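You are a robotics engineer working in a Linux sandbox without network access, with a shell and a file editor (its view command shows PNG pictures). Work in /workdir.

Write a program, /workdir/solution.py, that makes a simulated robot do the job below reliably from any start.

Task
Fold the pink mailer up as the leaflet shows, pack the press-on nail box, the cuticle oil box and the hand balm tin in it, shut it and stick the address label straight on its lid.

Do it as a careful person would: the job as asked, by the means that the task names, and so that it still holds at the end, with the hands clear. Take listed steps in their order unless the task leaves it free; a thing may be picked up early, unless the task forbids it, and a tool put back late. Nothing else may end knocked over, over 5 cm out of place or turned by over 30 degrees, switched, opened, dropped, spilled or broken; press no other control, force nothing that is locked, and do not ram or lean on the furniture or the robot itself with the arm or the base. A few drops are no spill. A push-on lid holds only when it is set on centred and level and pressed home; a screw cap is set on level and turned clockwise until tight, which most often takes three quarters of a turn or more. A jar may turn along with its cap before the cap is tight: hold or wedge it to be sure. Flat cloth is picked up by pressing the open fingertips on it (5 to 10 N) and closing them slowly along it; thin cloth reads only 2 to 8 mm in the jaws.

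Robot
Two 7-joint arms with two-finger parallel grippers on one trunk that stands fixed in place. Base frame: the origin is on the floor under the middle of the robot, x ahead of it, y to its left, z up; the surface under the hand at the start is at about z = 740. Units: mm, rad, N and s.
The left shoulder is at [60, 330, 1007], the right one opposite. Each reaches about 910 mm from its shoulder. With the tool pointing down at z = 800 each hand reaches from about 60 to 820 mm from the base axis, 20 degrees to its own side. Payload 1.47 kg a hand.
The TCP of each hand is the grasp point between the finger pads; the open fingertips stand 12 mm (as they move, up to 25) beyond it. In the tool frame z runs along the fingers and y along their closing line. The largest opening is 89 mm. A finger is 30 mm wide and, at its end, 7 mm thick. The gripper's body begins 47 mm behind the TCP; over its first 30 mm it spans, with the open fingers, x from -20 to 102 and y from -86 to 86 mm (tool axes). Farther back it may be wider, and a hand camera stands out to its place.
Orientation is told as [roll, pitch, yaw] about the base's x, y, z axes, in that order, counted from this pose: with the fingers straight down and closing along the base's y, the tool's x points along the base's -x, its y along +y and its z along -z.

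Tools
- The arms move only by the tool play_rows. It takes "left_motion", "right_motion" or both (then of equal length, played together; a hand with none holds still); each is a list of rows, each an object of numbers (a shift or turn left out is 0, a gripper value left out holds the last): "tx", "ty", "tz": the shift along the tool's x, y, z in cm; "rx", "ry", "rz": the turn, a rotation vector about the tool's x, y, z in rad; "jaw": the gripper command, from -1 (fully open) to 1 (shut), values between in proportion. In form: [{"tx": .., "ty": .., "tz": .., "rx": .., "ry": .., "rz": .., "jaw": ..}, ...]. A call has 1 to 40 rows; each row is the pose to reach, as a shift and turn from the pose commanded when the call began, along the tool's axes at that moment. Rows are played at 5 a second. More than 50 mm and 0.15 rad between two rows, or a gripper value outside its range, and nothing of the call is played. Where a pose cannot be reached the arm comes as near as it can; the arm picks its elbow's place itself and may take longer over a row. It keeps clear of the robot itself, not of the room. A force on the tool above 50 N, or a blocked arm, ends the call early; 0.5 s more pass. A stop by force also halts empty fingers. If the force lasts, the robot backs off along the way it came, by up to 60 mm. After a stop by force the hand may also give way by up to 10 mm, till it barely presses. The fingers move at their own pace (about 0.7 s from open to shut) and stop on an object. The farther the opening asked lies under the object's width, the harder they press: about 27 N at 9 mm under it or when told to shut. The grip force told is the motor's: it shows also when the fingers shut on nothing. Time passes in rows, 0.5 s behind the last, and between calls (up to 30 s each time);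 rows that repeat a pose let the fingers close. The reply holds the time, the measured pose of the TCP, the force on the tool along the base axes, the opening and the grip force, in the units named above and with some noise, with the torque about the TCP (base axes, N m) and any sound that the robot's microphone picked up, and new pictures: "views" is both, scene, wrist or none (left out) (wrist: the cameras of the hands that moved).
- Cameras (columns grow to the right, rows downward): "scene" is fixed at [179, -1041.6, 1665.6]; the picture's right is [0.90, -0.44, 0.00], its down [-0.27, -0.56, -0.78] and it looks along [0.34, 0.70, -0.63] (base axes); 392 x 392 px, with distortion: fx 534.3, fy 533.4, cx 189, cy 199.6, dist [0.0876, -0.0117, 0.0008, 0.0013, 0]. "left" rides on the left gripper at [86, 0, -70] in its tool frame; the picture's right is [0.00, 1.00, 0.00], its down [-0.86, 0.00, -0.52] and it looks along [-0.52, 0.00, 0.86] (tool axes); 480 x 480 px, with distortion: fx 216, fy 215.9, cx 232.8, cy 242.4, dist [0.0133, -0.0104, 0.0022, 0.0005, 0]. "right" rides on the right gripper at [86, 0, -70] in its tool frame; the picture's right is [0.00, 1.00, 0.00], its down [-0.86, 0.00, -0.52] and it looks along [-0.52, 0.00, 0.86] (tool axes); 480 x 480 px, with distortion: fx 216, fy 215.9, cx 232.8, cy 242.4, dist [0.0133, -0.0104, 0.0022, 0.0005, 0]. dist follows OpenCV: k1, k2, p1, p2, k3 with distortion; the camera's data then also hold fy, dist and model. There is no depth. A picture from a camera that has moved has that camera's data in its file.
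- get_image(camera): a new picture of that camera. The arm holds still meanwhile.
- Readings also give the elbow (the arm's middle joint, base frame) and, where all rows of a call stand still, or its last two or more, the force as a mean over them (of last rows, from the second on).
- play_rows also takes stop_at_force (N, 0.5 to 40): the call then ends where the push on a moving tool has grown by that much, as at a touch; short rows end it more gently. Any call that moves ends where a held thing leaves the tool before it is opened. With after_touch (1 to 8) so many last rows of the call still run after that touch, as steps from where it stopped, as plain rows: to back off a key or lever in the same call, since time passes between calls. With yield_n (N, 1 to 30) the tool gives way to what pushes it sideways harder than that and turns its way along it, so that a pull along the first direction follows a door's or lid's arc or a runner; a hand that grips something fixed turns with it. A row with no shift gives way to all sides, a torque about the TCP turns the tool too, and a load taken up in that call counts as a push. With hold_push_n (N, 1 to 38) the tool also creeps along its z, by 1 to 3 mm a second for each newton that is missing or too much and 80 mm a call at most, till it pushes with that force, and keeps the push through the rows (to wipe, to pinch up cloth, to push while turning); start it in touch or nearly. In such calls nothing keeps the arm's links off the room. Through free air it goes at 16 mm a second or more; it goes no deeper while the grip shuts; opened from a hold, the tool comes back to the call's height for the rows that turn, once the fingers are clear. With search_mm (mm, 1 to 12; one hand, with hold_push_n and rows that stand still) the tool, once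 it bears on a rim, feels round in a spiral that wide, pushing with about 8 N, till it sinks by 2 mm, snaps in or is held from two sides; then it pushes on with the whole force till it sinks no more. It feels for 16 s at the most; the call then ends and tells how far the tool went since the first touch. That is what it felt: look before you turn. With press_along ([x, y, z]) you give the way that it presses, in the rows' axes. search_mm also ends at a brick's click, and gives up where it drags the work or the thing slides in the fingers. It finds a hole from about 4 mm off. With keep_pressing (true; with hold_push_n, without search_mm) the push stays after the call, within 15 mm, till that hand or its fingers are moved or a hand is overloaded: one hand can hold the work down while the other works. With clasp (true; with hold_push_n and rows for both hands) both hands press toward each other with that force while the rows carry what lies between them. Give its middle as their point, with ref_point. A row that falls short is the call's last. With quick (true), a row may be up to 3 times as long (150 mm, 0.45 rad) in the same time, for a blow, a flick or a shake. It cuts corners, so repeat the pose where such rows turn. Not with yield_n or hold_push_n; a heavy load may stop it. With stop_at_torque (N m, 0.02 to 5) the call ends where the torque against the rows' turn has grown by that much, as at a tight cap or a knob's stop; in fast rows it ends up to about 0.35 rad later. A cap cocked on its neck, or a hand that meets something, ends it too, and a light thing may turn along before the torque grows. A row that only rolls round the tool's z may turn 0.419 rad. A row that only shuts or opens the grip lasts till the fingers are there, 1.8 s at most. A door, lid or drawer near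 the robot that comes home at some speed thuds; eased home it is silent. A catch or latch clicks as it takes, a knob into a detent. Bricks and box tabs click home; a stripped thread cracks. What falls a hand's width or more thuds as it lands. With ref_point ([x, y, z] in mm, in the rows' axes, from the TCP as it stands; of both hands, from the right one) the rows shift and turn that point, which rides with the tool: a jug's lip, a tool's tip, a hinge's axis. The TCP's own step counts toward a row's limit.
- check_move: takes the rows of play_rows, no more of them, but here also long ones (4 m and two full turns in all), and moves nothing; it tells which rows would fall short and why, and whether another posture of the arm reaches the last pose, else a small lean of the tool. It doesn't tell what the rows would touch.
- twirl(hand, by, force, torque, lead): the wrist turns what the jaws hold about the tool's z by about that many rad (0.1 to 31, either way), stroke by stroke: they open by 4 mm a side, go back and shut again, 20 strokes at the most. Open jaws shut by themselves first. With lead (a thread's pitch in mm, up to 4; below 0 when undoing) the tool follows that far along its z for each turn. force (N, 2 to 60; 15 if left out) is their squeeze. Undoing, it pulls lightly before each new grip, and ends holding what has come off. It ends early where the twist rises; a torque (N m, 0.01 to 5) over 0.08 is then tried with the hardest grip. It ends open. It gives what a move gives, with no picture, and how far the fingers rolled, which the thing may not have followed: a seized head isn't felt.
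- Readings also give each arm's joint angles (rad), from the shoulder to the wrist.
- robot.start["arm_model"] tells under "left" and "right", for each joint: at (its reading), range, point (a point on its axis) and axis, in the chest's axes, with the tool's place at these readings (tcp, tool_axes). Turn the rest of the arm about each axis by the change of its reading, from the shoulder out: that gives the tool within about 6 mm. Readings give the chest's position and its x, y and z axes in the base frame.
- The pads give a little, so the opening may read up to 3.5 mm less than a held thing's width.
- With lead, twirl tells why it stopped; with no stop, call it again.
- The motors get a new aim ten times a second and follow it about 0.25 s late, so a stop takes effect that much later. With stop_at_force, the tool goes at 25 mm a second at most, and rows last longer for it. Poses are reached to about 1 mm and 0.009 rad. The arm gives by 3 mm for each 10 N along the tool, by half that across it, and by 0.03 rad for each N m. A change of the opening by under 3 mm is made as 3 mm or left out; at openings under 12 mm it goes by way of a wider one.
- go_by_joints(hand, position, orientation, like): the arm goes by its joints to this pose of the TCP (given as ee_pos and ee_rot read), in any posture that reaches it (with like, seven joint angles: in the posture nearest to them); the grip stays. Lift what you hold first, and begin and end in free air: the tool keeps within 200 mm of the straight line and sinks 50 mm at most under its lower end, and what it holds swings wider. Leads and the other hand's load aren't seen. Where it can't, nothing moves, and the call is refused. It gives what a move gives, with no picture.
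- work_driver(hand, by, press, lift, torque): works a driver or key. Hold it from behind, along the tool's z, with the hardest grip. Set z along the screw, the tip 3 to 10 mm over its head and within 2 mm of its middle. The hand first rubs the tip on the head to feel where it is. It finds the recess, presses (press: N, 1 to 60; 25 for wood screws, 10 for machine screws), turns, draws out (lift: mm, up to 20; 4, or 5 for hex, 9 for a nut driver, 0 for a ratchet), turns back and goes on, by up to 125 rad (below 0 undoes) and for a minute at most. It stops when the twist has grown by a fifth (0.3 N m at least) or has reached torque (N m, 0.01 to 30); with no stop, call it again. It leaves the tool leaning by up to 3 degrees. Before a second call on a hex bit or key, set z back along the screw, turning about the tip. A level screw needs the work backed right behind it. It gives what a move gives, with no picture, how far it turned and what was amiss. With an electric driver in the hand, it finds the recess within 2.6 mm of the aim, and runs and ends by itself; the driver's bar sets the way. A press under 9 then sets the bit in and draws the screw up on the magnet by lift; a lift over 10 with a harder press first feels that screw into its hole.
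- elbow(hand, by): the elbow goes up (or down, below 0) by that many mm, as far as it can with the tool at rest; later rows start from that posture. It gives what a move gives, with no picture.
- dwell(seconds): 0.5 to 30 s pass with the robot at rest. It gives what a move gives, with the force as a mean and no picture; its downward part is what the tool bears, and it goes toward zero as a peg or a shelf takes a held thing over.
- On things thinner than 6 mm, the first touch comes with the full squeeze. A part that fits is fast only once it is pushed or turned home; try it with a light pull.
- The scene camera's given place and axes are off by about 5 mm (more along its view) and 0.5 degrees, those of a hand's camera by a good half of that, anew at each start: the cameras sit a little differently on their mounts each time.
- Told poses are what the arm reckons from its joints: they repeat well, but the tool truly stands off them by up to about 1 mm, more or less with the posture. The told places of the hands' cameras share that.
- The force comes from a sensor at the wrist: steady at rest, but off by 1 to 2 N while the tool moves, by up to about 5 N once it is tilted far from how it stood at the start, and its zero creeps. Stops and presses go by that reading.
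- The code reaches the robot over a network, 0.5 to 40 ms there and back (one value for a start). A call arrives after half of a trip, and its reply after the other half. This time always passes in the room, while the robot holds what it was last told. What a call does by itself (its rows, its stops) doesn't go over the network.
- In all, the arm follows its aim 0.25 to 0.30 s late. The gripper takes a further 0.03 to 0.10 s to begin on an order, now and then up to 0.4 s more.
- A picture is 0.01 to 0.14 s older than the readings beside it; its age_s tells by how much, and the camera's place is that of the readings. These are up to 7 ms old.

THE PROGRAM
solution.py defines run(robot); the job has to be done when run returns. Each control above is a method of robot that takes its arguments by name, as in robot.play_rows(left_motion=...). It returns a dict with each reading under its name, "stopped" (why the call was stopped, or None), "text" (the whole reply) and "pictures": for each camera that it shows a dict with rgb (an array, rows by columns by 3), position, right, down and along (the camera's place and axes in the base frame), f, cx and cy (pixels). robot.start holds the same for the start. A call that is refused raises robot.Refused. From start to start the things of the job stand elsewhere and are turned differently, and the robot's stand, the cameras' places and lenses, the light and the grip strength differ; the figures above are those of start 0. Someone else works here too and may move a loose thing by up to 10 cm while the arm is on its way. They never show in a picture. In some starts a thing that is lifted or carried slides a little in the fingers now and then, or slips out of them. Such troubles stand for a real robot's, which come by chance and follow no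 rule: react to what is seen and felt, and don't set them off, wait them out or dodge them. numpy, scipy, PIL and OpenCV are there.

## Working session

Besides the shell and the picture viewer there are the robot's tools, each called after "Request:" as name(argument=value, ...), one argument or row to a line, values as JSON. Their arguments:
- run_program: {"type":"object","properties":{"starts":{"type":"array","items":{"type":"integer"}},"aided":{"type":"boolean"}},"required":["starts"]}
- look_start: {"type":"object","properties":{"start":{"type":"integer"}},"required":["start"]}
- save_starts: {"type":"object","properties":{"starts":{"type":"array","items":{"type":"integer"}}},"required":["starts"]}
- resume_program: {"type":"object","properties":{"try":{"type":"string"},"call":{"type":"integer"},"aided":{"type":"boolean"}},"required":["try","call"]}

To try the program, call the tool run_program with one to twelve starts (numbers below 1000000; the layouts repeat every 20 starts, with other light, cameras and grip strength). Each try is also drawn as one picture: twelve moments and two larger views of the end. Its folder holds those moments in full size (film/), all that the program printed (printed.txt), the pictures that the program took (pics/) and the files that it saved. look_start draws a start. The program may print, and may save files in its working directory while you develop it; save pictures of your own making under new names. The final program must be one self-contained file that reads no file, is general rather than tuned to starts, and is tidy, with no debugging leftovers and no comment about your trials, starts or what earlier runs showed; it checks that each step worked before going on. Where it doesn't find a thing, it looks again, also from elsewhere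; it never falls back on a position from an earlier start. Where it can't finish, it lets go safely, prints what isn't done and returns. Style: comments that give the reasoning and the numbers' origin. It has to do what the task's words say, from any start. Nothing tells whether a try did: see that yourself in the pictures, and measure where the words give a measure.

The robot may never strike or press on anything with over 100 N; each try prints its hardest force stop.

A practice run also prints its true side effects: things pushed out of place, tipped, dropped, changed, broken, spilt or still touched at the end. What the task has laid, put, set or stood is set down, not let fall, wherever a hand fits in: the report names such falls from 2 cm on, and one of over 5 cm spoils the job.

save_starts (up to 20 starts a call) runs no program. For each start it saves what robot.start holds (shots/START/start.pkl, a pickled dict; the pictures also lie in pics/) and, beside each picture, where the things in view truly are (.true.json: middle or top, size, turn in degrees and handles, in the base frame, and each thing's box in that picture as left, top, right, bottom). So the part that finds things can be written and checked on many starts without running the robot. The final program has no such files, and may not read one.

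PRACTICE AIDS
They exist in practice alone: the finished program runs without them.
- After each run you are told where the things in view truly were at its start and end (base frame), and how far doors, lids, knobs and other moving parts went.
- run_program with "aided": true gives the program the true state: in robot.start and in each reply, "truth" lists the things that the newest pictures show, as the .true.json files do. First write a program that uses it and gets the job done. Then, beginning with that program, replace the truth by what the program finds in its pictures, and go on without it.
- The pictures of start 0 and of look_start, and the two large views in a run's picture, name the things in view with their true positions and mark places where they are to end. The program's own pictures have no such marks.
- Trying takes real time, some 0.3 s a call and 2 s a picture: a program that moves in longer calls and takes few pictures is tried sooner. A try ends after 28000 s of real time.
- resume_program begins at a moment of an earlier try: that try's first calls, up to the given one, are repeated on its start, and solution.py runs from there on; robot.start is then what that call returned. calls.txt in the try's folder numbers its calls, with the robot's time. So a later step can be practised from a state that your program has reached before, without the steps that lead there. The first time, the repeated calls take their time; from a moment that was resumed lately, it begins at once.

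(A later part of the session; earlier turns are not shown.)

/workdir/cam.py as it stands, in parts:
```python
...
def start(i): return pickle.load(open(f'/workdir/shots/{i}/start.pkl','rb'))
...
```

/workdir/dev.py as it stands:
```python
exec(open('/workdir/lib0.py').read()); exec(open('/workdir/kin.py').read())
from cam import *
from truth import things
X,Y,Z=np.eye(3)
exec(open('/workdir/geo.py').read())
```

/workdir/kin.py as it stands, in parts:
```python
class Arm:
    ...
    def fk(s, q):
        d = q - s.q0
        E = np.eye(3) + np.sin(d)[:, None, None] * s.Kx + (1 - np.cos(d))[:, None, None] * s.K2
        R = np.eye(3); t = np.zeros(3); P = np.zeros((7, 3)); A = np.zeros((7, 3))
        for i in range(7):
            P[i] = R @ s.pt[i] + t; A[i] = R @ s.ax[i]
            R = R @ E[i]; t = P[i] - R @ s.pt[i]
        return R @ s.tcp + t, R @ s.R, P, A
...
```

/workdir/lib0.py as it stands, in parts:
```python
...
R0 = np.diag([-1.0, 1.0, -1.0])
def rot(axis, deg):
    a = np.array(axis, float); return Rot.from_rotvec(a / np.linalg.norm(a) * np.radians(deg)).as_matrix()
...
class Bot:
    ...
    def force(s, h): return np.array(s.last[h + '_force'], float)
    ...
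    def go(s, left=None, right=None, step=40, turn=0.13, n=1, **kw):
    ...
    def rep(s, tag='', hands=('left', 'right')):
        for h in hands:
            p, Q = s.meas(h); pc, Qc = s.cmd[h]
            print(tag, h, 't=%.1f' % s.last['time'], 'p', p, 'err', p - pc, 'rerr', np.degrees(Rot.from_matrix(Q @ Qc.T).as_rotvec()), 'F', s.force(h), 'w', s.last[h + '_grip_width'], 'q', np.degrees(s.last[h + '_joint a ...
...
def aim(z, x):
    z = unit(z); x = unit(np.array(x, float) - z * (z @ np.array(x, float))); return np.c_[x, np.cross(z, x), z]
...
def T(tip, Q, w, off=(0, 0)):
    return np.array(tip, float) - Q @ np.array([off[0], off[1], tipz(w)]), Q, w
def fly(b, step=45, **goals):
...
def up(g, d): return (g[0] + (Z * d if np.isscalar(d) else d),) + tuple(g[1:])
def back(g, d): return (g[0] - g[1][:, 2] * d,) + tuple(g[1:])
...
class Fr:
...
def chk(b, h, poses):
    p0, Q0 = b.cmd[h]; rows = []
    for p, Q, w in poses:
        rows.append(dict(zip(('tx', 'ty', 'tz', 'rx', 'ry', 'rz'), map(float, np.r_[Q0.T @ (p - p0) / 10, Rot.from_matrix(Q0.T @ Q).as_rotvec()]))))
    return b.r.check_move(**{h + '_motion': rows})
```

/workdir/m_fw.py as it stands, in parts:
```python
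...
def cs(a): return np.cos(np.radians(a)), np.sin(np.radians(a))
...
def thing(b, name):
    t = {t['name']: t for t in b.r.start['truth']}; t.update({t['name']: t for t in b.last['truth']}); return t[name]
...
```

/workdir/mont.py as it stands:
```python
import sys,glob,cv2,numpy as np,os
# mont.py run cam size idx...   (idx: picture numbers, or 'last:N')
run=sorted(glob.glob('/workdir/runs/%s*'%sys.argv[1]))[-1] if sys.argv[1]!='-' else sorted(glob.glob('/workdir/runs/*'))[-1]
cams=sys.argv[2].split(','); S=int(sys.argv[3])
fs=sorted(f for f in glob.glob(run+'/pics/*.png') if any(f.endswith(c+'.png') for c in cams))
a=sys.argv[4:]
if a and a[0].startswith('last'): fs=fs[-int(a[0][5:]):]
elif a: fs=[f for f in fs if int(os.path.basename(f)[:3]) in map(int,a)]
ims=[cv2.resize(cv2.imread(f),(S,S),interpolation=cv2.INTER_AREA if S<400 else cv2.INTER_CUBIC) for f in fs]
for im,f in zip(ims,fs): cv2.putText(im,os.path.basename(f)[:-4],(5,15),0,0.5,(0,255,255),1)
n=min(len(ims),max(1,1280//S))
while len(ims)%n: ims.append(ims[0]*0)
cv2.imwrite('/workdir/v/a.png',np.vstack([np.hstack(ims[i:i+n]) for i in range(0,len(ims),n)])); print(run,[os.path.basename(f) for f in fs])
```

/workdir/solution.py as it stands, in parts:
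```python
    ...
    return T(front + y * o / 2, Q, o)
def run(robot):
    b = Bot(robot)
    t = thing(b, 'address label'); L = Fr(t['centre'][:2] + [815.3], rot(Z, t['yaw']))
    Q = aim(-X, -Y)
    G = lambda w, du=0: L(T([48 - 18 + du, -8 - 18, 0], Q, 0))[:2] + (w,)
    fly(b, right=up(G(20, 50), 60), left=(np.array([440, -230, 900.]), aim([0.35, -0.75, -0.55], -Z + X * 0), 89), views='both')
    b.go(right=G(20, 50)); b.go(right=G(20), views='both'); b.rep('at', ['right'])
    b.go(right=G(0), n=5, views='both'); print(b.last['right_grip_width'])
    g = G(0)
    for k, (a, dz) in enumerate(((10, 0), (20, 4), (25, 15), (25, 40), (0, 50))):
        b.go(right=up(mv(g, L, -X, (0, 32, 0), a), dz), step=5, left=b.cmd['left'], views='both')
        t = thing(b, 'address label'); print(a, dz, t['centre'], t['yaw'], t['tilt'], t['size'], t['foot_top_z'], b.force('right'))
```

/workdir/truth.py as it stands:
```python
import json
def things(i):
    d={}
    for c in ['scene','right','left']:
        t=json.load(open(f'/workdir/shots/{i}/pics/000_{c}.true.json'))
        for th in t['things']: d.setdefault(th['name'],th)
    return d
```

Request:
resume_program(
  try="042_start0",
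  call=205,
  aided=true,
)

```text
start 0: the program ran to its end; ended at 489 s after 9 calls; force stops 0; side effects: none; picture: runs/043_start0/film.png
truly, at the start (base frame, mm): pink mailer middle [543.0, -113.0, 741.0], turned -74.0 degrees; press-on nail box middle [511.0, 213.0, 748.0], turned -100.0 degrees; pink mailer inside top [546.0, -112.0, 743.0], turned -74.0 degrees; cuticle oil box middle [623.0, 210.0, 750.0], turned 48.0 degrees; hand balm tin middle [696.0, 126.0, 749.0], turned -86.0 degrees; address label middle [532.0, -436.0, 815.0], turned -99.0 degrees; pink mailer right outer wall middle [579.0, -236.0, 741.0], turned to -0.0 degrees (shut 90.0, open 0.0); pink mailer right front ear middle [493.0, -254.0, 741.0], turned to -0.0 degrees (shut 90.0, open 0.0); pink mailer right wall top middle [588.0, -267.0, 741.0], turned to 0.0 degrees (shut 90.0, open 0.0); pink mailer right inner wall middle [597.0, -298.0, 741.0], turned to 0.0 degrees (shut 90.0, open 0.0); pink mailer right back ear middle [660.0, -205.0, 741.0], turned to 0.0 degrees (shut 90.0, open 0.0); pink mailer front wall middle [458.0, -138.0, 741.0], turned to 0.0 degrees (shut 90.0, open 0.0); label feeder middle [583.0, -443.0, 777.0], turned -99.0 degrees; pink mailer back wall middle [628.0, -88.0, 741.0], turned to -0.0 degrees (shut 90.0, open 0.0); pink mailer left inner wall middle [488.0, 72.0, 741.0], turned to 0.0 degrees (shut 90.0, open 0.0); pink mailer left wall top middle [497.0, 41.0, 741.0], turned to 0.0 degrees (shut 90.0, open 0.0)
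truly, at the end (base frame, mm): address label middle [532.0, -436.0, 815.0], turned -99.0 degrees; label feeder middle [583.0, -443.0, 777.0], turned -99.0 degrees; pink mailer right wall top middle [461.0, -89.0, 801.0], turned to 81.0 degrees (shut 90.0, open 0.0); pink mailer right outer wall middle [461.0, -92.0, 771.0], turned to 89.6 degrees (shut 90.0, open 0.0); pink mailer right lid wing middle [460.0, -81.0, 778.0], turned to 88.9 degrees (shut 90.0, open 0.0); pink mailer lid middle [455.0, 6.0, 800.0], turned to 89.1 degrees (shut 90.0, open 0.0); pink mailer front wall middle [395.0, 2.0, 771.0], turned to 89.1 degrees (shut 90.0, open 0.0); pink mailer left wall top middle [448.0, 101.0, 801.0], turned to 86.2 degrees (shut 90.0, open 0.0)
truly, parts that move: pink mailer right outer wall turns from 90 (shut) to 0 (open) degrees: -0 at the start, -0 to 89.6 on the way, 89.6 at the end; pink mailer right front ear turns from 90 (shut) to 0 (open) degrees: -0 at the start, -0 to -0 on the way, -0 at the end; pink mailer right wall top turns from 90 (shut) to 0 (open) degrees: 0 at the start, 0 to 81 on the way, 81 at the end; pink mailer right inner wall turns from 90 (shut) to 0 (open) degrees: 0 at the start, 0 to 98.2 on the way, 98.2 at the end; pink mailer right back ear turns from 90 (shut) to 0 (open) degrees: 0 at the start, 0 to 0 on the way, 0 at the end; pink mailer front wall turns from 90 (shut) to 0 (open) degrees: 0 at the start, 0 to 89.1 on the way, 89.1 at the end; pink mailer back wall turns from 90 (shut) to 0 (open) degrees: -0 at the start, -0 to 91.3 on the way, 91.3 at the end; pink mailer left inner wall turns from 90 (shut) to 0 (open) degrees: 0 at the start, 0 to 93.1 on the way, 93.1 at the end
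   ! right hand out of reach, approached as far as the arm can: row 1 (row 1: joint 2, 7 at its end (1 is at the shoulder); short by 26.0 mm and 0.0 rad)
   ! right hand out of reach, approached as far as the arm can: row 1 (row 1: joint 2, 7 at its end (1 is at the shoulder); short by 30.0 mm and 0.017 rad)
at right t=478.9 p [ 491.1 -528.4  867.1] err [0. 0. 0.] rerr [0. 0. 0.] F [ 0.5 -0.4  0.5] w 19.5 q [  80. -116.  -85.   86.  -27.   97. -175.]
   ! right hand out of reach, approached as far as the arm can: row 1 (row 1: joint 2, 7 at its end (1 is at the shoulder); short by 8.0 mm and 0.017 rad)
0.0
10 0 [534.0, -436.0, 810.0] -99.0 0 [96.0, 64.0, 0.0] [805.0, 816.0] [ 0.5 -0.5  0.9]
20 4 [532.0, -436.0, 815.0] -99.0 0 [96.0, 64.0, 0.0] [815.0, 816.0] [ 0.5 -0.7  0.3]
25 15 [532.0, -436.0, 815.0] -99.0 0 [96.0, 64.0, 0.0] [815.0, 816.0] [ 0.5 -0.7  0.5]
25 40 [532.0, -436.0, 815.0] -99.0 0 [96.0, 64.0, 0.0] [815.0, 816.0] [ 0.6 -0.5  0.6]
0 50 [532.0, -436.0, 815.0] -99.0 0 [96.0, 64.0, 0.0] [815.0, 816.0] [ 0.8 -0.6  0.9]
```

```bash
cd /workdir; python3 mont.py - left,right 320 last:12 | cut -c1-300
```

```text
/workdir/runs/043_start0 ['259_right.png', '260_right.png', '261_left.png', '261_right.png', '262_left.png', '262_right.png', '263_left.png', '263_right.png', '264_left.png', '264_right.png', '265_left.png', '265_right.png']
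```

View /workdir/v/a.png

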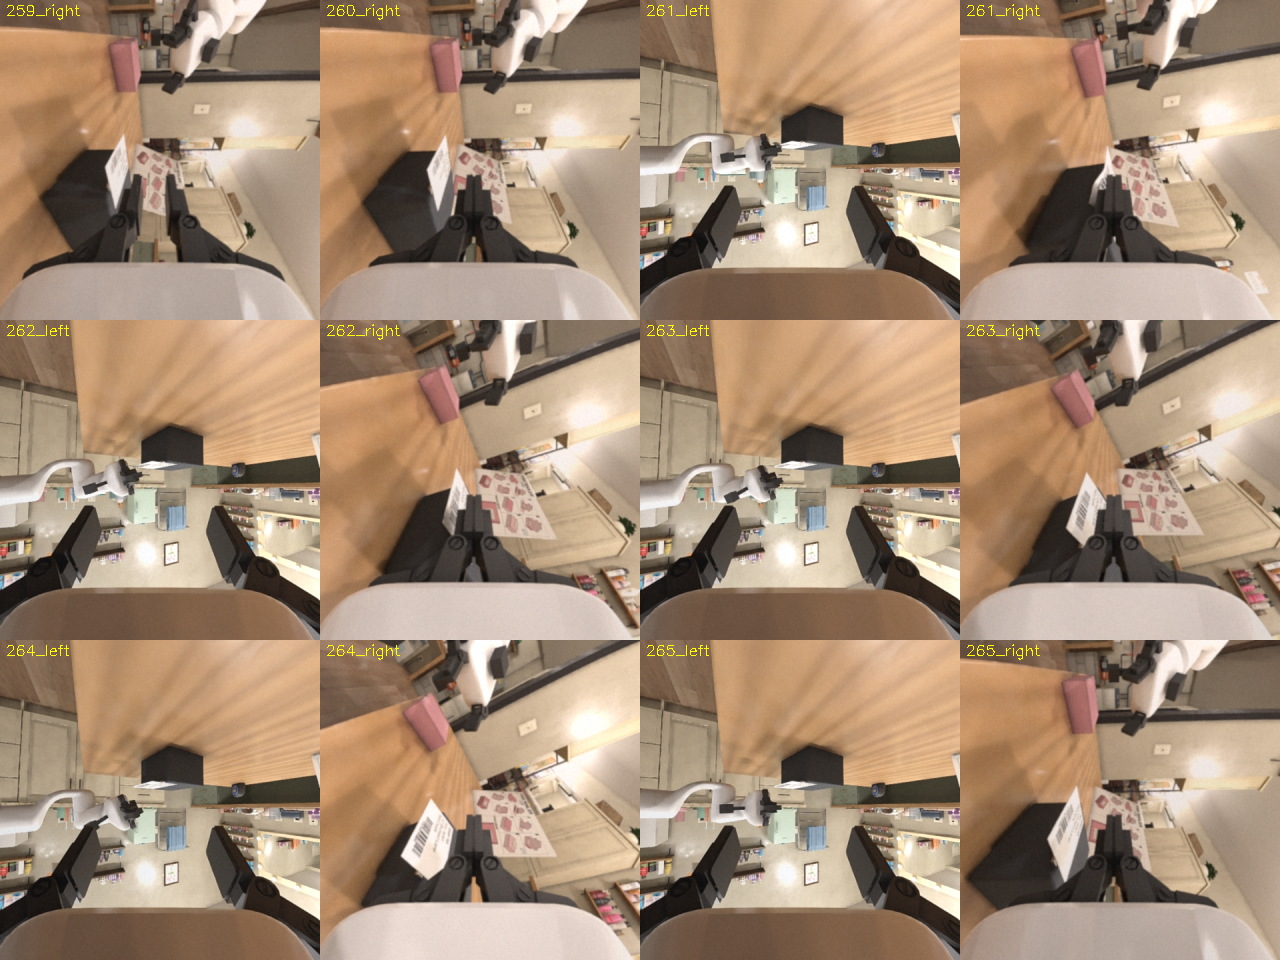

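```bash
cd /workdir; cat > /tmp/a.py <<'EOF'
exec(open('/workdir/dev.py').read())
st=start(0); A={h:Arm(st,h) for h in ('left','right')}
for h in A: print(h,np.degrees(A[h].lim).round().T)
a=A['right']; p,Q,P,ax=a.fk(a.q0); print(P,ax,p)
for i in range(20):
    t=things(i); m=t['pink mailer']; l=t['address label']; f=t['label feeder']
    print(i,m['centre'][:2],m['yaw'],'label',l['centre'],l['yaw'],'feeder',f['centre'][:2],'|',[ (t[k]['centre'][:2],t[k]['yaw']) for k in ('press-on nail box','cuticle oil box','hand balm tin') if k in t])
EOF
python3 /tmp/a.py | sed 's/\.0//g'
```

```text
left [[-175. -116. -175.   -3. -175.  -95. -175.]
 [ 175.  118.  175.  181.  175.  178.  175.]]
right [[-175. -116. -175.   -3. -175.  -95. -175.]
 [ 175.  118.  175.  181.  175.  178.  175.]]
[[  59.8 -329.8 1007.1]
 [  59.8 -329.8 1007.1]
 [ 103.1 -445.2 1272.9]
 [ 152.1 -426.4 1273.1]
 [ 470.6 -283.8 1234.1]
 [ 470.6 -283.8 1234.1]
 [ 536.7 -245.9 1137.1]] [[ 0.   0.   1. ]
 [ 0.9  0.4  0. ]
 [ 0.1 -0.4  0.9]
 [-0.3  0.8  0.4]
 [ 0.8  0.5 -0.3]
 [-0.5  0.9  0. ]
 [-0.   0.  -1. ]] [ 536.6 -245.7  987.3]
0 [543, -113] -74 label [532, -436, 815] -99 feeder [583, -443] | [([511, 213], -100), ([623, 210], 48), ([696, 126], -86)]Traceback (most recent call last):
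  File "/tmp/a.py", line 6, in <module>
    t=things(i); m=t['pink mailer']; l=t['address label']; f=t['label feeder']
                                                             ~^^^^^^^^^^^^^^^^
KeyError: 'label feeder'
```

```bash
cd /workdir; cat > /tmp/a.py <<'EOF'
exec(open('/workdir/dev.py').read())
for i in range(20):
    t=things(i); m=t['pink mailer']; l=t.get('address label')
    print(i,m['centre'][:2],m['yaw'],'label',l and (l['centre'],l['yaw']),'|',[ (t[k]['centre'][:2],t[k]['yaw']) if k in t else None for k in ('press-on nail box','cuticle oil box','hand balm tin')])
EOF
python3 /tmp/a.py | sed 's/\.0//g'; cat edges.json
```

```text
0 [543, -113] -74 label ([532, -436, 815], -99) | [([511, 213], -100), ([623, 210], 48), ([696, 126], -86)]
1 [591, -167] -109 label ([614, -435, 815], -96) | [([573, 176], 54), ([668, 158], -67), ([765, 102], -95)]
2 [489, -63] -96 label ([481, -393, 815], -83) | [([468, 258], -52), ([557, 268], -105), ([640, 169], -104)]
3 [553, 11] -81 label ([553, -314, 815], -61) | [([516, 360], -118), ([615, 373], -75), ([713, 284], -83)]
4 [552, -115] -78 label ([558, -429, 815], -95) | [([544, 143], 173), ([630, 234], -120), ([706, 119], -99)]
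5 [541, 91] -83 label ([590, -250, 815], -82) | [([512, 423], 52), ([616, 423], 5), ([719, 356], -84)]
6 [550, -32] -98 label ([538, -340, 815], -96) | [([516, 259], -20), ([600, 323], -97), ([698, 213], -101)]
7 [506, 24] -70 label ([531, -294, 815], -85) | [([443, 340], -18), ([549, 312], 112), ([639, 301], -82)]
8 [502, -87] -93 label ([537, -437, 815], -92) | [([469, 211], -91), ([577, 215], -66), ([638, 133], -90)]
9 [556, -98] -97 label ([527, -396, 815], -91) | [([508, 201], 47), ([608, 197], -104), ([686, 189], -95)]
10 [592, -117] -112 label ([656, -427, 815], -103) | [([588, 176], -103), ([664, 184], -82), ([737, 145], -86)]
11 [566, -60] -103 label ([538, -395, 815], -90) | [([506, 219], -41), ([595, 239], -92), ([702, 168], -77)]
12 [487, -73] -73 label ([524, -391, 815], -86) | [([515, 199], -177), ([571, 279], -37), ([663, 185], -95)]
13 [567, 63] -85 label ([544, -252, 815], -71) | [([496, 374], 151), ([612, 409], -74), ([716, 350], -83)]
14 [558, 16] -91 label ([601, -344, 815], -95) | [([493, 326], 27), ([615, 331], 22), ([695, 258], -82)]
15 [562, -9] -59 label ([556, -308, 815], -80) | [([519, 304], 7), ([632, 285], -88), ([695, 259], -85)]
16 [496, 41] -95 label ([517, -253, 815], -77) | [([462, 344], 173), ([575, 414], -143), ([626, 315], -91)]
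17 [560, 21] -110 label ([602, -306, 815], -78) | [([499, 339], 12), ([620, 318], -110), ([706, 291], -79)]
18 [488, 1] -76 label ([484, -355, 815], -74) | [([475, 316], -123), ([562, 261], -83), ([631, 247], -81)]
19 [507, -167] -57 label ([482, -438, 815], -100) | [([451, 178], 115), ([555, 234], 9), ([639, 122], -96)]
{"0": 381, "1": 425, "2": 328, "3": 383, "4": 377, "5": 378, "6": 380, "7": 330, "8": 333, "9": 377, "10": 429, "11": 375, "12": 327, "13": 380, "14": 376, "15": 378, "16": 330, "17": 380, "18": 334, "19": 327}
```

```bash
cd /workdir; python3 - <<'EOF' > m_exp.py
exec(open('/workdir/dev.py').read())
L=[(i,things(i)['address label']['centre'][:2],things(i)['address label']['yaw']) for i in range(20)]
print('LAB =',L)
print('''
def run(robot):
    b = Bot(robot)
    for sx in (1, -1):
        fly(b, right=(np.array([520, -330, 950.]), aim(-Z, sx * Y), 30), left=(np.array([450, 300, 1000.]), R0, 0))
        b.rep('start', ['right'])
        for e in (60, 45, 30, 15):
            out = []
            for i, c, yaw in LAB:
                L = Fr(c + [815.3], rot(Z, yaw))
                Q = aim([0, cs(e)[0], -cs(e)[1]], -sx * X)
                g = L(T([0, -16, 0], Q, 30))
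                r = chk(b, 'right', [up(g, 80), back(g, 40), g, up(g, 80)])
                t = r['text']
                if i == 2: print(sx, e, t[:400])
                out.append('x' if 'short' in t else '.')
            print(sx, e, ''.join(out))
''')
EOF
cat lib0.py m_fw.py m_exp.py > solution.py
```

```text
(no output)
```

Request:
run_program(
  starts=[0],
)

```text
start 0: the program ran to its end; ended at 12 s after 162 calls; force stops 0; side effects: none; picture: runs/044_start0/film.png
truly, at the start (base frame, mm): pink mailer middle [543.0, -113.0, 741.0], turned -74.0 degrees; press-on nail box middle [511.0, 213.0, 748.0], turned -100.0 degrees; pink mailer inside top [546.0, -112.0, 743.0], turned -74.0 degrees; cuticle oil box middle [623.0, 210.0, 750.0], turned 48.0 degrees; hand balm tin middle [696.0, 126.0, 749.0], turned -86.0 degrees; address label middle [532.0, -436.0, 815.0], turned -99.0 degrees; pink mailer right outer wall middle [579.0, -236.0, 741.0], turned to -0.0 degrees (shut 90.0, open 0.0); pink mailer right front ear middle [493.0, -254.0, 741.0], turned to -0.0 degrees (shut 90.0, open 0.0); pink mailer right wall top middle [588.0, -267.0, 741.0], turned to 0.0 degrees (shut 90.0, open 0.0); pink mailer right inner wall middle [597.0, -298.0, 741.0], turned to 0.0 degrees (shut 90.0, open 0.0); pink mailer right back ear middle [660.0, -205.0, 741.0], turned to 0.0 degrees (shut 90.0, open 0.0); pink mailer front wall middle [458.0, -138.0, 741.0], turned to 0.0 degrees (shut 90.0, open 0.0); label feeder middle [583.0, -443.0, 777.0], turned -99.0 degrees; pink mailer back wall middle [628.0, -88.0, 741.0], turned to -0.0 degrees (shut 90.0, open 0.0); pink mailer left inner wall middle [488.0, 72.0, 741.0],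 turned to 0.0 degrees (shut 90.0, open 0.0); pink mailer left wall top middle [497.0, 41.0, 741.0], turned to 0.0 degrees (shut 90.0, open 0.0)
truly, at the end (base frame, mm): pink mailer middle [543.0, -113.0, 741.0], turned -74.0 degrees; press-on nail box middle [511.0, 213.0, 748.0], turned -100.0 degrees; pink mailer inside top [546.0, -112.0, 743.0], turned -74.0 degrees; cuticle oil box middle [623.0, 210.0, 750.0], turned 48.0 degrees; hand balm tin middle [696.0, 126.0, 749.0], turned -86.0 degrees; address label middle [532.0, -436.0, 815.0], turned -99.0 degrees; label feeder middle [583.0, -443.0, 777.0], turned -99.0 degrees; pink mailer right front ear middle [493.0, -254.0, 741.0], turned to -0.0 degrees (shut 90.0, open 0.0); pink mailer right inner wall middle [597.0, -298.0, 741.0], turned to 0.0 degrees (shut 90.0, open 0.0); pink mailer right wall top middle [588.0, -267.0, 741.0], turned to 0.0 degrees (shut 90.0, open 0.0); pink mailer right outer wall middle [579.0, -236.0, 741.0], turned to -0.0 degrees (shut 90.0, open 0.0); pink mailer right back ear middle [660.0, -205.0, 741.0], turned to 0.0 degrees (shut 90.0, open 0.0); pink mailer front wall middle [458.0, -138.0, 741.0], turned to 0.0 degrees (shut 90.0, open 0.0); pink mailer back wall middle [628.0, -88.0, 741.0], turned to -0.0 degrees (shut 90.0, open 0.0); pink mailer right lid wing middle [743.0, -168.0, 741.0], turned to 0.0 degrees (shut 90.0, open 0.0); pink mailer left inner wall middle [488.0, 72.0, 741.0], turned to 0.0 degrees (shut 90.0, open 0.0)
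truly, parts that move: pink mailer right outer wall turns from 90 (shut) to 0 (open) degrees: -0 at the start, -0 to -0 on the way, -0 at the end; pink mailer right front ear turns from 90 (shut) to 0 (open) degrees: -0 at the start, -0 to -0 on the way, -0 at the end; pink mailer right wall top turns from 90 (shut) to 0 (open) degrees: 0 at the start, 0 to 0 on the way, 0 at the end; pink mailer right inner wall turns from 90 (shut) to 0 (open) degrees: 0 at the start, 0 to 0 on the way, 0 at the end; pink mailer right back ear turns from 90 (shut) to 0 (open) degrees: 0 at the start, 0 to 0 on the way, 0 at the end; pink mailer front wall turns from 90 (shut) to 0 (open) degrees: 0 at the start, 0 to 0 on the way, 0 at the end; pink mailer back wall turns from 90 (shut) to 0 (open) degrees: -0 at the start, -0 to -0 on the way, -0 at the end; pink mailer left inner wall turns from 90 (shut) to 0 (open) degrees: 0 at the start, 0 to 0 on the way, 0 at the end
start right t=3.0 p [ 520.4 -330.6  949.7] err [ 0.4 -0.6 -0.3] rerr [ 0.2  0.2 -0.1] F [ 0.  -0.1 -0.1] w 29.6 q [-94.   6.  96. 120.  -7.  61. -85.]
1 60 every row is in reach
1 60 ....................
1 45 every row is in reach
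1 45 ....................
1 30 every row is in reach
1 30 ...................x
1 15 every row is in reach
1 15 x...xx.xxx.x...xx..x
start right t=10.3 p [ 520.1 -330.   950.1] err [0.1 0.  0.1] rerr [ 0.1  0.2 -0.1] F [ 0.  -0.2  0.1] w 29.6 q [-106.    2.  107.  120.   -2.   60.   92.]
-1 60 every row is in reach
-1 60 ....................
-1 45 every row is in reach
-1 45 ....................
-1 30 every row is in reach
-1 30 ......x............x
-1 15 every row is in reach
-1 15 x...xxxxxx.x..xxx..x
```

```bash
cd /workdir; cat > m_exp.py <<'EOF'
def lab(b, tag=''):
    t = thing(b, 'address label'); print(tag, t['centre'], t['yaw'], t['tilt'], t['size'], t['foot_top_z'], b.force('right'), b.last['right_grip_width'])
def run(robot):
    b = Bot(robot)
    t = thing(b, 'address label'); L = Fr(t['centre'][:2] + [815.3], rot(Z, t['yaw']))
    e = 40; Q = aim([0, cs(e)[0], -cs(e)[1]], X)
    G = lambda w, dv=0, dw=0: L(T([0, -15 + dv, dw], Q, 0))[:2] + (w,)
    fly(b, right=(np.array([520, -430, 950.]), aim(-Z, -Y), 30), left=(np.array([440, -230, 900.]), aim([0.35, -0.75, -0.55], -Z + X * 0), 89))
    fly(b, right=G(30, -35, 40)); b.go(right=G(30, -35, 0)); b.go(right=G(30), views='both'); b.rep('at', ['right']); lab(b)
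    b.go(right=G(0), n=5, views='both'); lab(b, 'shut')
    g = G(0)
    for dv, dz in ((2, 8), (8, 20), (14, 35), (18, 55), (18, 80)):
        b.go(right=G(0, dv, dz), step=4, left=b.cmd['left'], views='both'); lab(b, (dv, dz))
EOF
cat lib0.py m_fw.py m_exp.py > solution.py
```

```text
(no output)
```

Request:
resume_program(
  try="042_start0",
  call=204,
  aided=true,
)

```text
start 0: the program ran to its end; ended at 484 s after 10 calls; force stops 0; side effects: no label feed tipped; no label is still touched; picture: runs/045_start0/film.png
truly, at the start (base frame, mm): pink mailer middle [543.0, -113.0, 741.0], turned -74.0 degrees; press-on nail box middle [511.0, 213.0, 748.0], turned -100.0 degrees; pink mailer inside top [546.0, -112.0, 743.0], turned -74.0 degrees; cuticle oil box middle [623.0, 210.0, 750.0], turned 48.0 degrees; hand balm tin middle [696.0, 126.0, 749.0], turned -86.0 degrees; address label middle [532.0, -436.0, 815.0], turned -99.0 degrees; pink mailer right outer wall middle [579.0, -236.0, 741.0], turned to -0.0 degrees (shut 90.0, open 0.0); pink mailer right front ear middle [493.0, -254.0, 741.0], turned to -0.0 degrees (shut 90.0, open 0.0); pink mailer right wall top middle [588.0, -267.0, 741.0], turned to 0.0 degrees (shut 90.0, open 0.0); pink mailer right inner wall middle [597.0, -298.0, 741.0], turned to 0.0 degrees (shut 90.0, open 0.0); pink mailer right back ear middle [660.0, -205.0, 741.0], turned to 0.0 degrees (shut 90.0, open 0.0); pink mailer front wall middle [458.0, -138.0, 741.0], turned to 0.0 degrees (shut 90.0, open 0.0); label feeder middle [583.0, -443.0, 777.0], turned -99.0 degrees; pink mailer back wall middle [628.0, -88.0, 741.0], turned to -0.0 degrees (shut 90.0, open 0.0); pink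 mailer left inner wall middle [488.0, 72.0, 741.0], turned to 0.0 degrees (shut 90.0, open 0.0); pink mailer left wall top middle [497.0, 41.0, 741.0], turned to 0.0 degrees (shut 90.0, open 0.0)
truly, at the end (base frame, mm): address label middle [540.0, -437.0, 873.0], turned -98.0 degrees; label feeder middle [533.0, -436.0, 810.0], turned -98.0 degrees
truly, parts that move: pink mailer right outer wall turns from 90 (shut) to 0 (open) degrees: -0 at the start, -0 to 89.6 on the way, 89.6 at the end; pink mailer right front ear turns from 90 (shut) to 0 (open) degrees: -0 at the start, -0 to -0 on the way, -0 at the end; pink mailer right wall top turns from 90 (shut) to 0 (open) degrees: 0 at the start, 0 to 81 on the way, 81 at the end; pink mailer right inner wall turns from 90 (shut) to 0 (open) degrees: 0 at the start, 0 to 98.2 on the way, 98.2 at the end; pink mailer right back ear turns from 90 (shut) to 0 (open) degrees: 0 at the start, 0 to 0 on the way, 0 at the end; pink mailer front wall turns from 90 (shut) to 0 (open) degrees: 0 at the start, 0 to 89.1 on the way, 89.1 at the end; pink mailer back wall turns from 90 (shut) to 0 (open) degrees: -0 at the start, -0 to 91.3 on the way, 91.3 at the end; pink mailer left inner wall turns from 90 (shut) to 0 (open) degrees: 0 at the start, 0 to 93.1 on the way, 93.1 at the end
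at right t=473.9 p [ 496.9 -429.4  831.6] err [-1.8  1.3  0.6] rerr [-0.2  0.1  0.1] F [0.1 0.1 0.3] w 29.6 q [ 101.   -4. -115.  146.  175.   18.  -92.]
 [532.0, -436.0, 815.0] -99.0 0 [96.0, 64.0, 0.0] [815.0, 816.0] [0.1 0.1 0.3] 29.6
shut [532.0, -436.0, 822.0] -99.0 0 [96.0, 64.0, 0.0] [815.0, 829.0] [-2.2  1.   9.8] 0.3
(2, 8) [530.0, -436.0, 822.0] -98.0 0 [96.0, 64.0, 0.0] [815.0, 830.0] [  4.6  -1.3 -11.1] 0.3
(8, 20) [537.0, -437.0, 833.0] -98.0 6 [96.0, 64.0, 0.0] [824.0, 843.0] [  4.6  -0.5 -13.3] 0.3
(14, 35) [544.0, -438.0, 846.0] -98.0 15 [96.0, 64.0, 0.0] [833.0, 858.0] [  3.2  -1.1 -12.5] 0.3
(18, 55) [547.0, -438.0, 860.0] -98.0 28 [96.0, 64.0, 0.0] [843.0, 877.0] [  1.1   0.9 -11.3] 0.3
(18, 80) [540.0, -437.0, 873.0] -98.0 61 [96.0, 64.0, 0.0] [845.0, 902.0] [  0.4   0.  -21.1] 0.3
```

```bash
cd /workdir; python3 mont.py - left,right 320 last:12 | cut -c1-300
```

```text
/workdir/runs/045_start0 ['259_right.png', '260_right.png', '261_left.png', '261_right.png', '262_left.png', '262_right.png', '263_left.png', '263_right.png', '264_left.png', '264_right.png', '265_left.png', '265_right.png']
```

View /workdir/v/a.png

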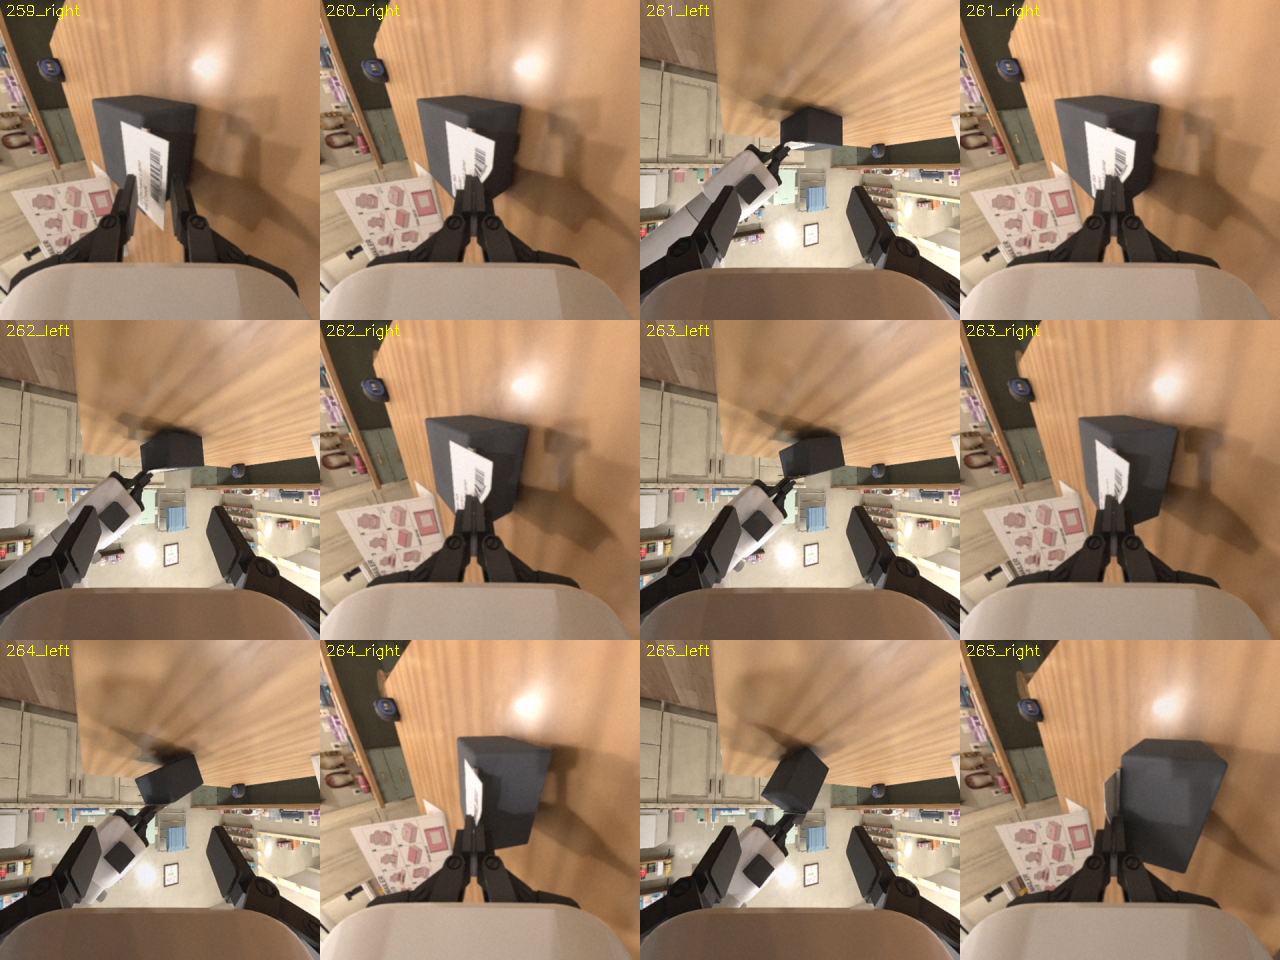

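```bash
cd /workdir; python3 - <<'EOF'
import cv2,numpy as np
def crop(f,x0,y0,x1,y1,s): 
    im=cv2.imread(f)[y0:y1,x0:x1]; im=(255*(im/255.)**0.6).astype(np.uint8); return cv2.resize(im,(s,s),interpolation=cv2.INTER_CUBIC)
a=[crop('runs/042_start0/pics/254_right.png',130,100,270,240,420),crop('runs/043_start0/pics/259_right.png',50,180,250,380,420),crop('runs/045_start0/pics/259_right.png',130,130,330,330,420),
crop('runs/045_start0/pics/260_right.png',130,130,330,330,420),crop('runs/045_start0/pics/263_right.png',150,130,350,330,420),crop('runs/045_start0/pics/265_right.png',190,130,410,350,420)]
cv2.imwrite('v/a.png',np.vstack([np.hstack(a[:3]),np.hstack(a[3:])]))
EOF
```

```text
(no output)
```

View /workdir/v/a.png

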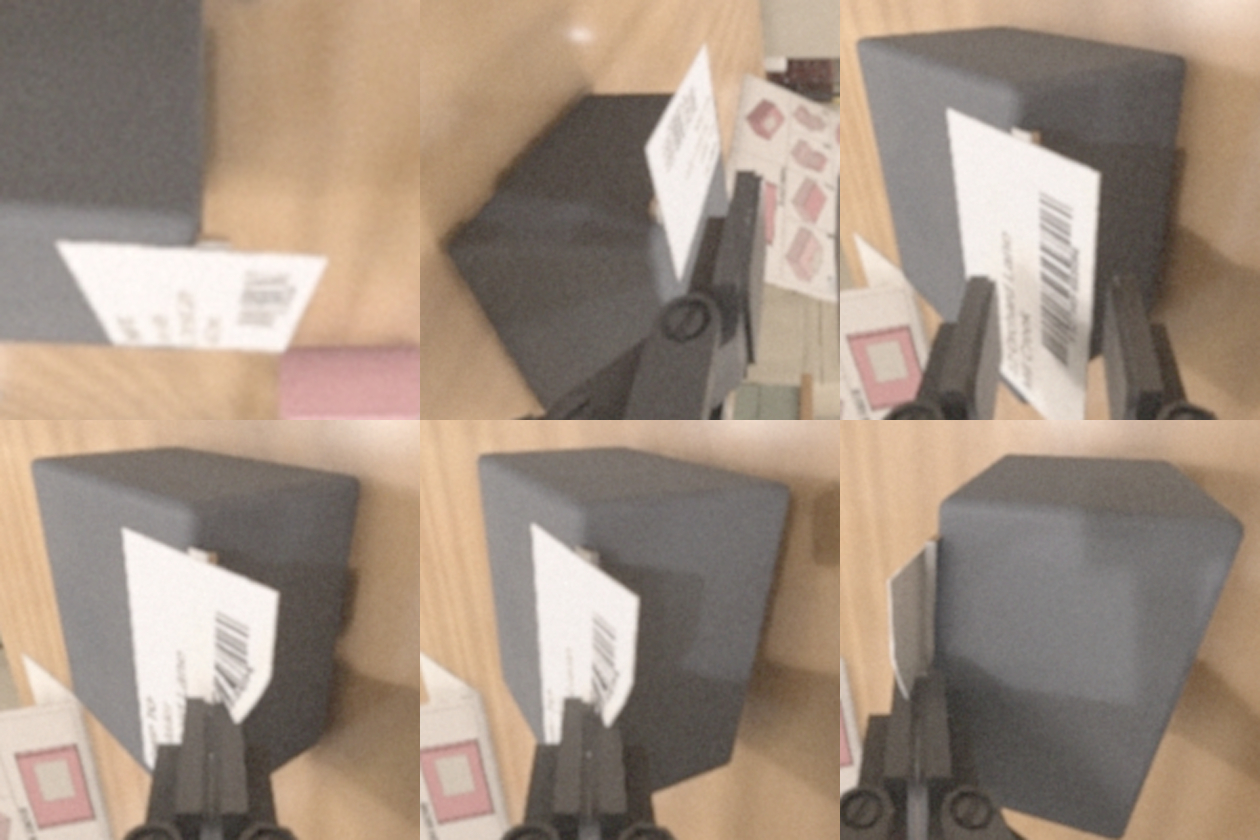

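```bash
cd /workdir; tail -11 runs/045_start0/calls.txt | head -6; cat > m_exp.py <<'EOF'
def lab(b, tag=''):
    t = thing(b, 'address label'); f = thing(b, 'label feeder'); print(tag, t['centre'], t['yaw'], t['tilt'], t['foot_top_z'], f['centre'], f['tilt'], b.force('right'), b.last['right_ft_torque'], b.last['right_grip_width'])
def run(robot):
    b = Bot(robot)
    t = thing(b, 'address label'); L = Fr([532, -436, 815.3], rot(Z, -99))
    def G(e, w=0, d=5, hv=-10.7):
        z = np.array([0, cs(e)[0], -cs(e)[1]]); return L(T(np.array([0, hv, 0]) - z * d, aim(z, X), 0))[:2] + (w,)
    b.go(right=G(40, 30)); b.go(right=G(40), n=5, views='wrist'); lab(b, 'shut')
    for e in (50, 60, 70, 80, 90, 100, 110):
        b.go(right=G(e), n=3, views='wrist'); lab(b, e)
    for d in (7, 9, 11, 13):
        b.go(right=G(110, 0, d), n=3, views='wrist'); lab(b, d)
EOF
cat lib0.py m_fw.py m_exp.py > solution.py
```

```text
204 461.8 s play_rows
205 469.2 s play_rows
206 471.4 s play_rows
207 472.3 s play_rows
208 473.9 s play_rows
209 475.8 s play_rows
```

Request:
resume_program(
  try="045_start0",
  call=208,
  aided=true,
)

```text
start 0: the program ran to its end; ended at 489 s after 13 calls; force stops 0; side effects: no label is still touched; picture: runs/046_start0/film.png
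truly, at the start (base frame, mm): pink mailer middle [543.0, -113.0, 741.0], turned -74.0 degrees; press-on nail box middle [511.0, 213.0, 748.0], turned -100.0 degrees; pink mailer inside top [546.0, -112.0, 743.0], turned -74.0 degrees; cuticle oil box middle [623.0, 210.0, 750.0], turned 48.0 degrees; hand balm tin middle [696.0, 126.0, 749.0], turned -86.0 degrees; address label middle [532.0, -436.0, 815.0], turned -99.0 degrees; pink mailer right outer wall middle [579.0, -236.0, 741.0], turned to -0.0 degrees (shut 90.0, open 0.0); pink mailer right front ear middle [493.0, -254.0, 741.0], turned to -0.0 degrees (shut 90.0, open 0.0); pink mailer right wall top middle [588.0, -267.0, 741.0], turned to 0.0 degrees (shut 90.0, open 0.0); pink mailer right inner wall middle [597.0, -298.0, 741.0], turned to 0.0 degrees (shut 90.0, open 0.0); pink mailer right back ear middle [660.0, -205.0, 741.0], turned to 0.0 degrees (shut 90.0, open 0.0); pink mailer front wall middle [458.0, -138.0, 741.0], turned to 0.0 degrees (shut 90.0, open 0.0); label feeder middle [583.0, -443.0, 777.0], turned -99.0 degrees; pink mailer back wall middle [628.0, -88.0, 741.0], turned to -0.0 degrees (shut 90.0, open 0.0); pink mailer left inner wall middle [488.0, 72.0, 741.0], turned to 0.0 degrees (shut 90.0, open 0.0); pink mailer left wall top middle [497.0, 41.0, 741.0], turned to 0.0 degrees (shut 90.0, open 0.0)
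truly, at the end (base frame, mm): pink mailer middle [455.0, 6.0, 741.0], turned -86.0 degrees; address label middle [532.0, -436.0, 826.0], turned -99.0 degrees; label feeder middle [583.0, -443.0, 777.0], turned -99.0 degrees; pink mailer right wall top middle [461.0, -89.0, 801.0], turned to 81.0 degrees (shut 90.0, open 0.0); pink mailer right outer wall middle [461.0, -92.0, 771.0], turned to 89.6 degrees (shut 90.0, open 0.0); pink mailer right inner wall middle [461.0, -85.0, 773.0], turned to 98.2 degrees (shut 90.0, open 0.0); pink mailer lid middle [455.0, 6.0, 800.0], turned to 89.1 degrees (shut 90.0, open 0.0); pink mailer tuck flap middle [398.0, 2.0, 774.0], turned to 90.5 degrees (shut 90.0, open 0.0); pink mailer front wall middle [395.0, 2.0, 771.0], turned to 89.1 degrees (shut 90.0, open 0.0); pink mailer back wall middle [513.0, 10.0, 771.0], turned to 91.3 degrees (shut 90.0, open 0.0); pink mailer left lid wing middle [448.0, 88.0, 779.0], turned to 103.1 degrees (shut 90.0, open 0.0); pink mailer left wall top middle [448.0, 101.0, 801.0], turned to 86.2 degrees (shut 90.0, open 0.0); pink mailer left inner wall middle [448.0, 97.0, 772.0], turned to 93.1 degrees (shut 90.0, open 0.0); pink mailer left front ear middle [415.0, 99.0, 770.0], turned to 89.5 degrees (shut 90.0, open 0.0); pink mailer left outer wall middle [448.0, 104.0, 771.0], turned to 89.5 degrees (shut 90.0, open 0.0)
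truly, parts that move: pink mailer right outer wall turns from 90 (shut) to 0 (open) degrees: -0 at the start, -0 to 89.6 on the way, 89.6 at the end; pink mailer right front ear turns from 90 (shut) to 0 (open) degrees: -0 at the start, -0 to -0 on the way, -0 at the end; pink mailer right wall top turns from 90 (shut) to 0 (open) degrees: 0 at the start, 0 to 81 on the way, 81 at the end; pink mailer right inner wall turns from 90 (shut) to 0 (open) degrees: 0 at the start, 0 to 98.2 on the way, 98.2 at the end; pink mailer right back ear turns from 90 (shut) to 0 (open) degrees: 0 at the start, 0 to 0 on the way, 0 at the end; pink mailer front wall turns from 90 (shut) to 0 (open) degrees: 0 at the start, 0 to 89.1 on the way, 89.1 at the end; pink mailer back wall turns from 90 (shut) to 0 (open) degrees: -0 at the start, -0 to 91.3 on the way, 91.3 at the end; pink mailer left inner wall turns from 90 (shut) to 0 (open) degrees: 0 at the start, 0 to 93.1 on the way, 93.1 at the end
shut [532.0, -436.0, 822.0] -99.0 0 [815.0, 829.0] [583.0, -443.0, 777.0] 0 [-13.5   1.7  16.9] [0.11, -0.14, 0.11] 0.3
50 [532.0, -436.0, 824.0] -99.0 0 [815.0, 832.0] [583.0, -443.0, 777.0] 0 [-8.7  1.8 10.8] [0.08, 0.02, 0.13] 0.3
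60 [532.0, -436.0, 825.0] -99.0 0 [815.0, 834.0] [583.0, -443.0, 777.0] 0 [-4.   0.8  6.8] [0.12, 0.04, 0.1] 0.3
70 [532.0, -436.0, 825.0] -99.0 0 [815.0, 836.0] [583.0, -443.0, 777.0] 0 [-0.4  0.8  3.4] [0.05, 0.04, 0.24] 0.3
80 [532.0, -436.0, 826.0] -99.0 0 [815.0, 837.0] [583.0, -443.0, 777.0] 0 [-0.5  0.3  3.7] [0.09, 0.04, 0.26] 0.3
90 [532.0, -436.0, 826.0] -99.0 0 [815.0, 837.0] [583.0, -443.0, 777.0] 0 [0.1 0.5 3.2] [0.11, 0.05, 0.06] 0.3
100 [532.0, -436.0, 826.0] -99.0 0 [815.0, 837.0] [583.0, -443.0, 777.0] 0 [-0.7 -0.1  2.5] [0.12, 0.05, 0.18] 0.3
110 [532.0, -436.0, 826.0] -99.0 0 [815.0, 836.0] [583.0, -443.0, 777.0] 0 [-0.6 -0.1  2.7] [0.13, 0.03, 0.0] 0.3
7 [532.0, -436.0, 826.0] -99.0 0 [815.0, 836.0] [583.0, -443.0, 777.0] 0 [-2.  -0.9 -1.8] [0.06, 0.1, 0.04] 0.3
9 [532.0, -436.0, 826.0] -99.0 0 [815.0, 836.0] [583.0, -443.0, 777.0] 0 [-2.9 -1.  -2.2] [0.06, 0.13, 0.05] 0.3
11 [532.0, -436.0, 826.0] -99.0 0 [815.0, 836.0] [583.0, -443.0, 777.0] 0 [-2.5 -0.4 -3.5] [0.04, 0.1, 0.08] 0.3
13 [532.0, -436.0, 826.0] -99.0 0 [815.0, 836.0] [583.0, -443.0, 777.0] 0 [-0.5 -0.4 -3.2] [0.04, 0.03, 0.04] 0.3
```

```bash
cd /workdir; grep "right p" runs/046_start0/log.txt | cut -c1-170; python3 - <<'EOF'
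import cv2,numpy as np,glob
fs=sorted(glob.glob('runs/046_start0/pics/*right.png'))[-12:]
def crop(f): 
    im=cv2.imread(f)[130:350,130:350]; im=(255*(im/255.)**0.6).astype(np.uint8); return cv2.resize(im,(320,320),interpolation=cv2.INTER_CUBIC)
a=[crop(fs[i]) for i in (0,2,5,7,8,9,10,11)]
cv2.imwrite('v/a.png',np.vstack([np.hstack(a[:4]),np.hstack(a[4:])]))
EOF
```

```text
    right p [ 499.  -430.7  833.8] err [-0.1  0.1 -0.4] rerr [-0.2  0.1  0.1] F [ 0.1 -0.2  0.2] q [ 101.   -4. -115.  146.  175.   17.  -92.]
    right p [ 497.  -430.5  836.9] err [-2.1  0.3  2.7] rerr [-0.2 -0.2  0. ] F [-13.5   1.7  16.9] q [ 100.   -3. -114.  146.  173.   17.  -88.]
    right p [ 501.1 -430.8  841.1] err [-1.6  0.6  3.2] rerr [-0.1  0.2  0. ] F [-8.7  1.8 10.8] q [ 131.   -6. -144.  136.  175.    0.  -91.]
    right p [ 505.7 -431.6  844. ] err [-1.2  0.4  3.2] rerr [-0.1 -0.1  0.1] F [-4.   0.8  6.8] q [ 149.  -11. -162.  125.  176.  -14.  -91.]
    right p [ 511.3 -432.8  844.7] err [-0.2 -0.   1.7] rerr [ 0.1 -0.2  0.1] F [-0.4  0.8  3.4] q [ 149.  -19. -158.  114.  168.  -29.  -83.]
    right p [ 516.5 -433.9  845.2] err [ 0.1 -0.4  0.9] rerr [ 0.1 -0.2  0.1] F [-0.5  0.3  3.7] q [ 147.  -29. -153.  101.  162.  -44.  -79.]
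    right p [ 521.4 -434.9  845.1] err [-0.  -0.6  0.3] rerr [ 0.1 -0.1  0.2] F [0.1 0.5 3.2] q [ 148.  -40. -148.   86.  157.  -60.  -76.]
    right p [ 526.6 -435.8  844.5] err [ 0.1 -0.7  0.2] rerr [0.4 0.  0.1] F [-0.7 -0.1  2.5] q [ 149.  -53. -144.   69.  152.  -77.  -76.]
    right p [ 531.3 -436.4  843.6] err [-0.1 -0.5  0.6] rerr [ 0.2 -0.1  0.2] F [-0.6 -0.1  2.7] q [ 157.  -69. -143.   44.  149.  -95.  -80.]
    right p [ 531.4 -436.4  843.7] err [-0.7 -0.4 -1.2] rerr [0.1 0.1 0.2] F [-2.  -0.9 -1.8] q [ 160.  -68. -154.   42.  157.  -94.  -83.]
    right p [ 532.  -436.7  844.9] err [-0.7 -0.6 -1.8] rerr [0.  0.1 0.2] F [-2.9 -1.  -2.2] q [ 160.  -68. -153.   41.  157.  -95.  -83.]
    right p [ 532.6 -436.8  846.8] err [-0.8 -0.6 -1.8] rerr [0.  0.1 0.2] F [-2.5 -0.4 -3.5] q [ 164.  -67. -165.   40.  166.  -94.  -88.]
    right p [ 533.1 -436.8  848.7] err [-1.  -0.5 -1.8] rerr [-0.  -0.2  0.3] F [-0.5 -0.4 -3.2] q [ 166.  -67. -175.   40.  174.  -94.  -91.]
```

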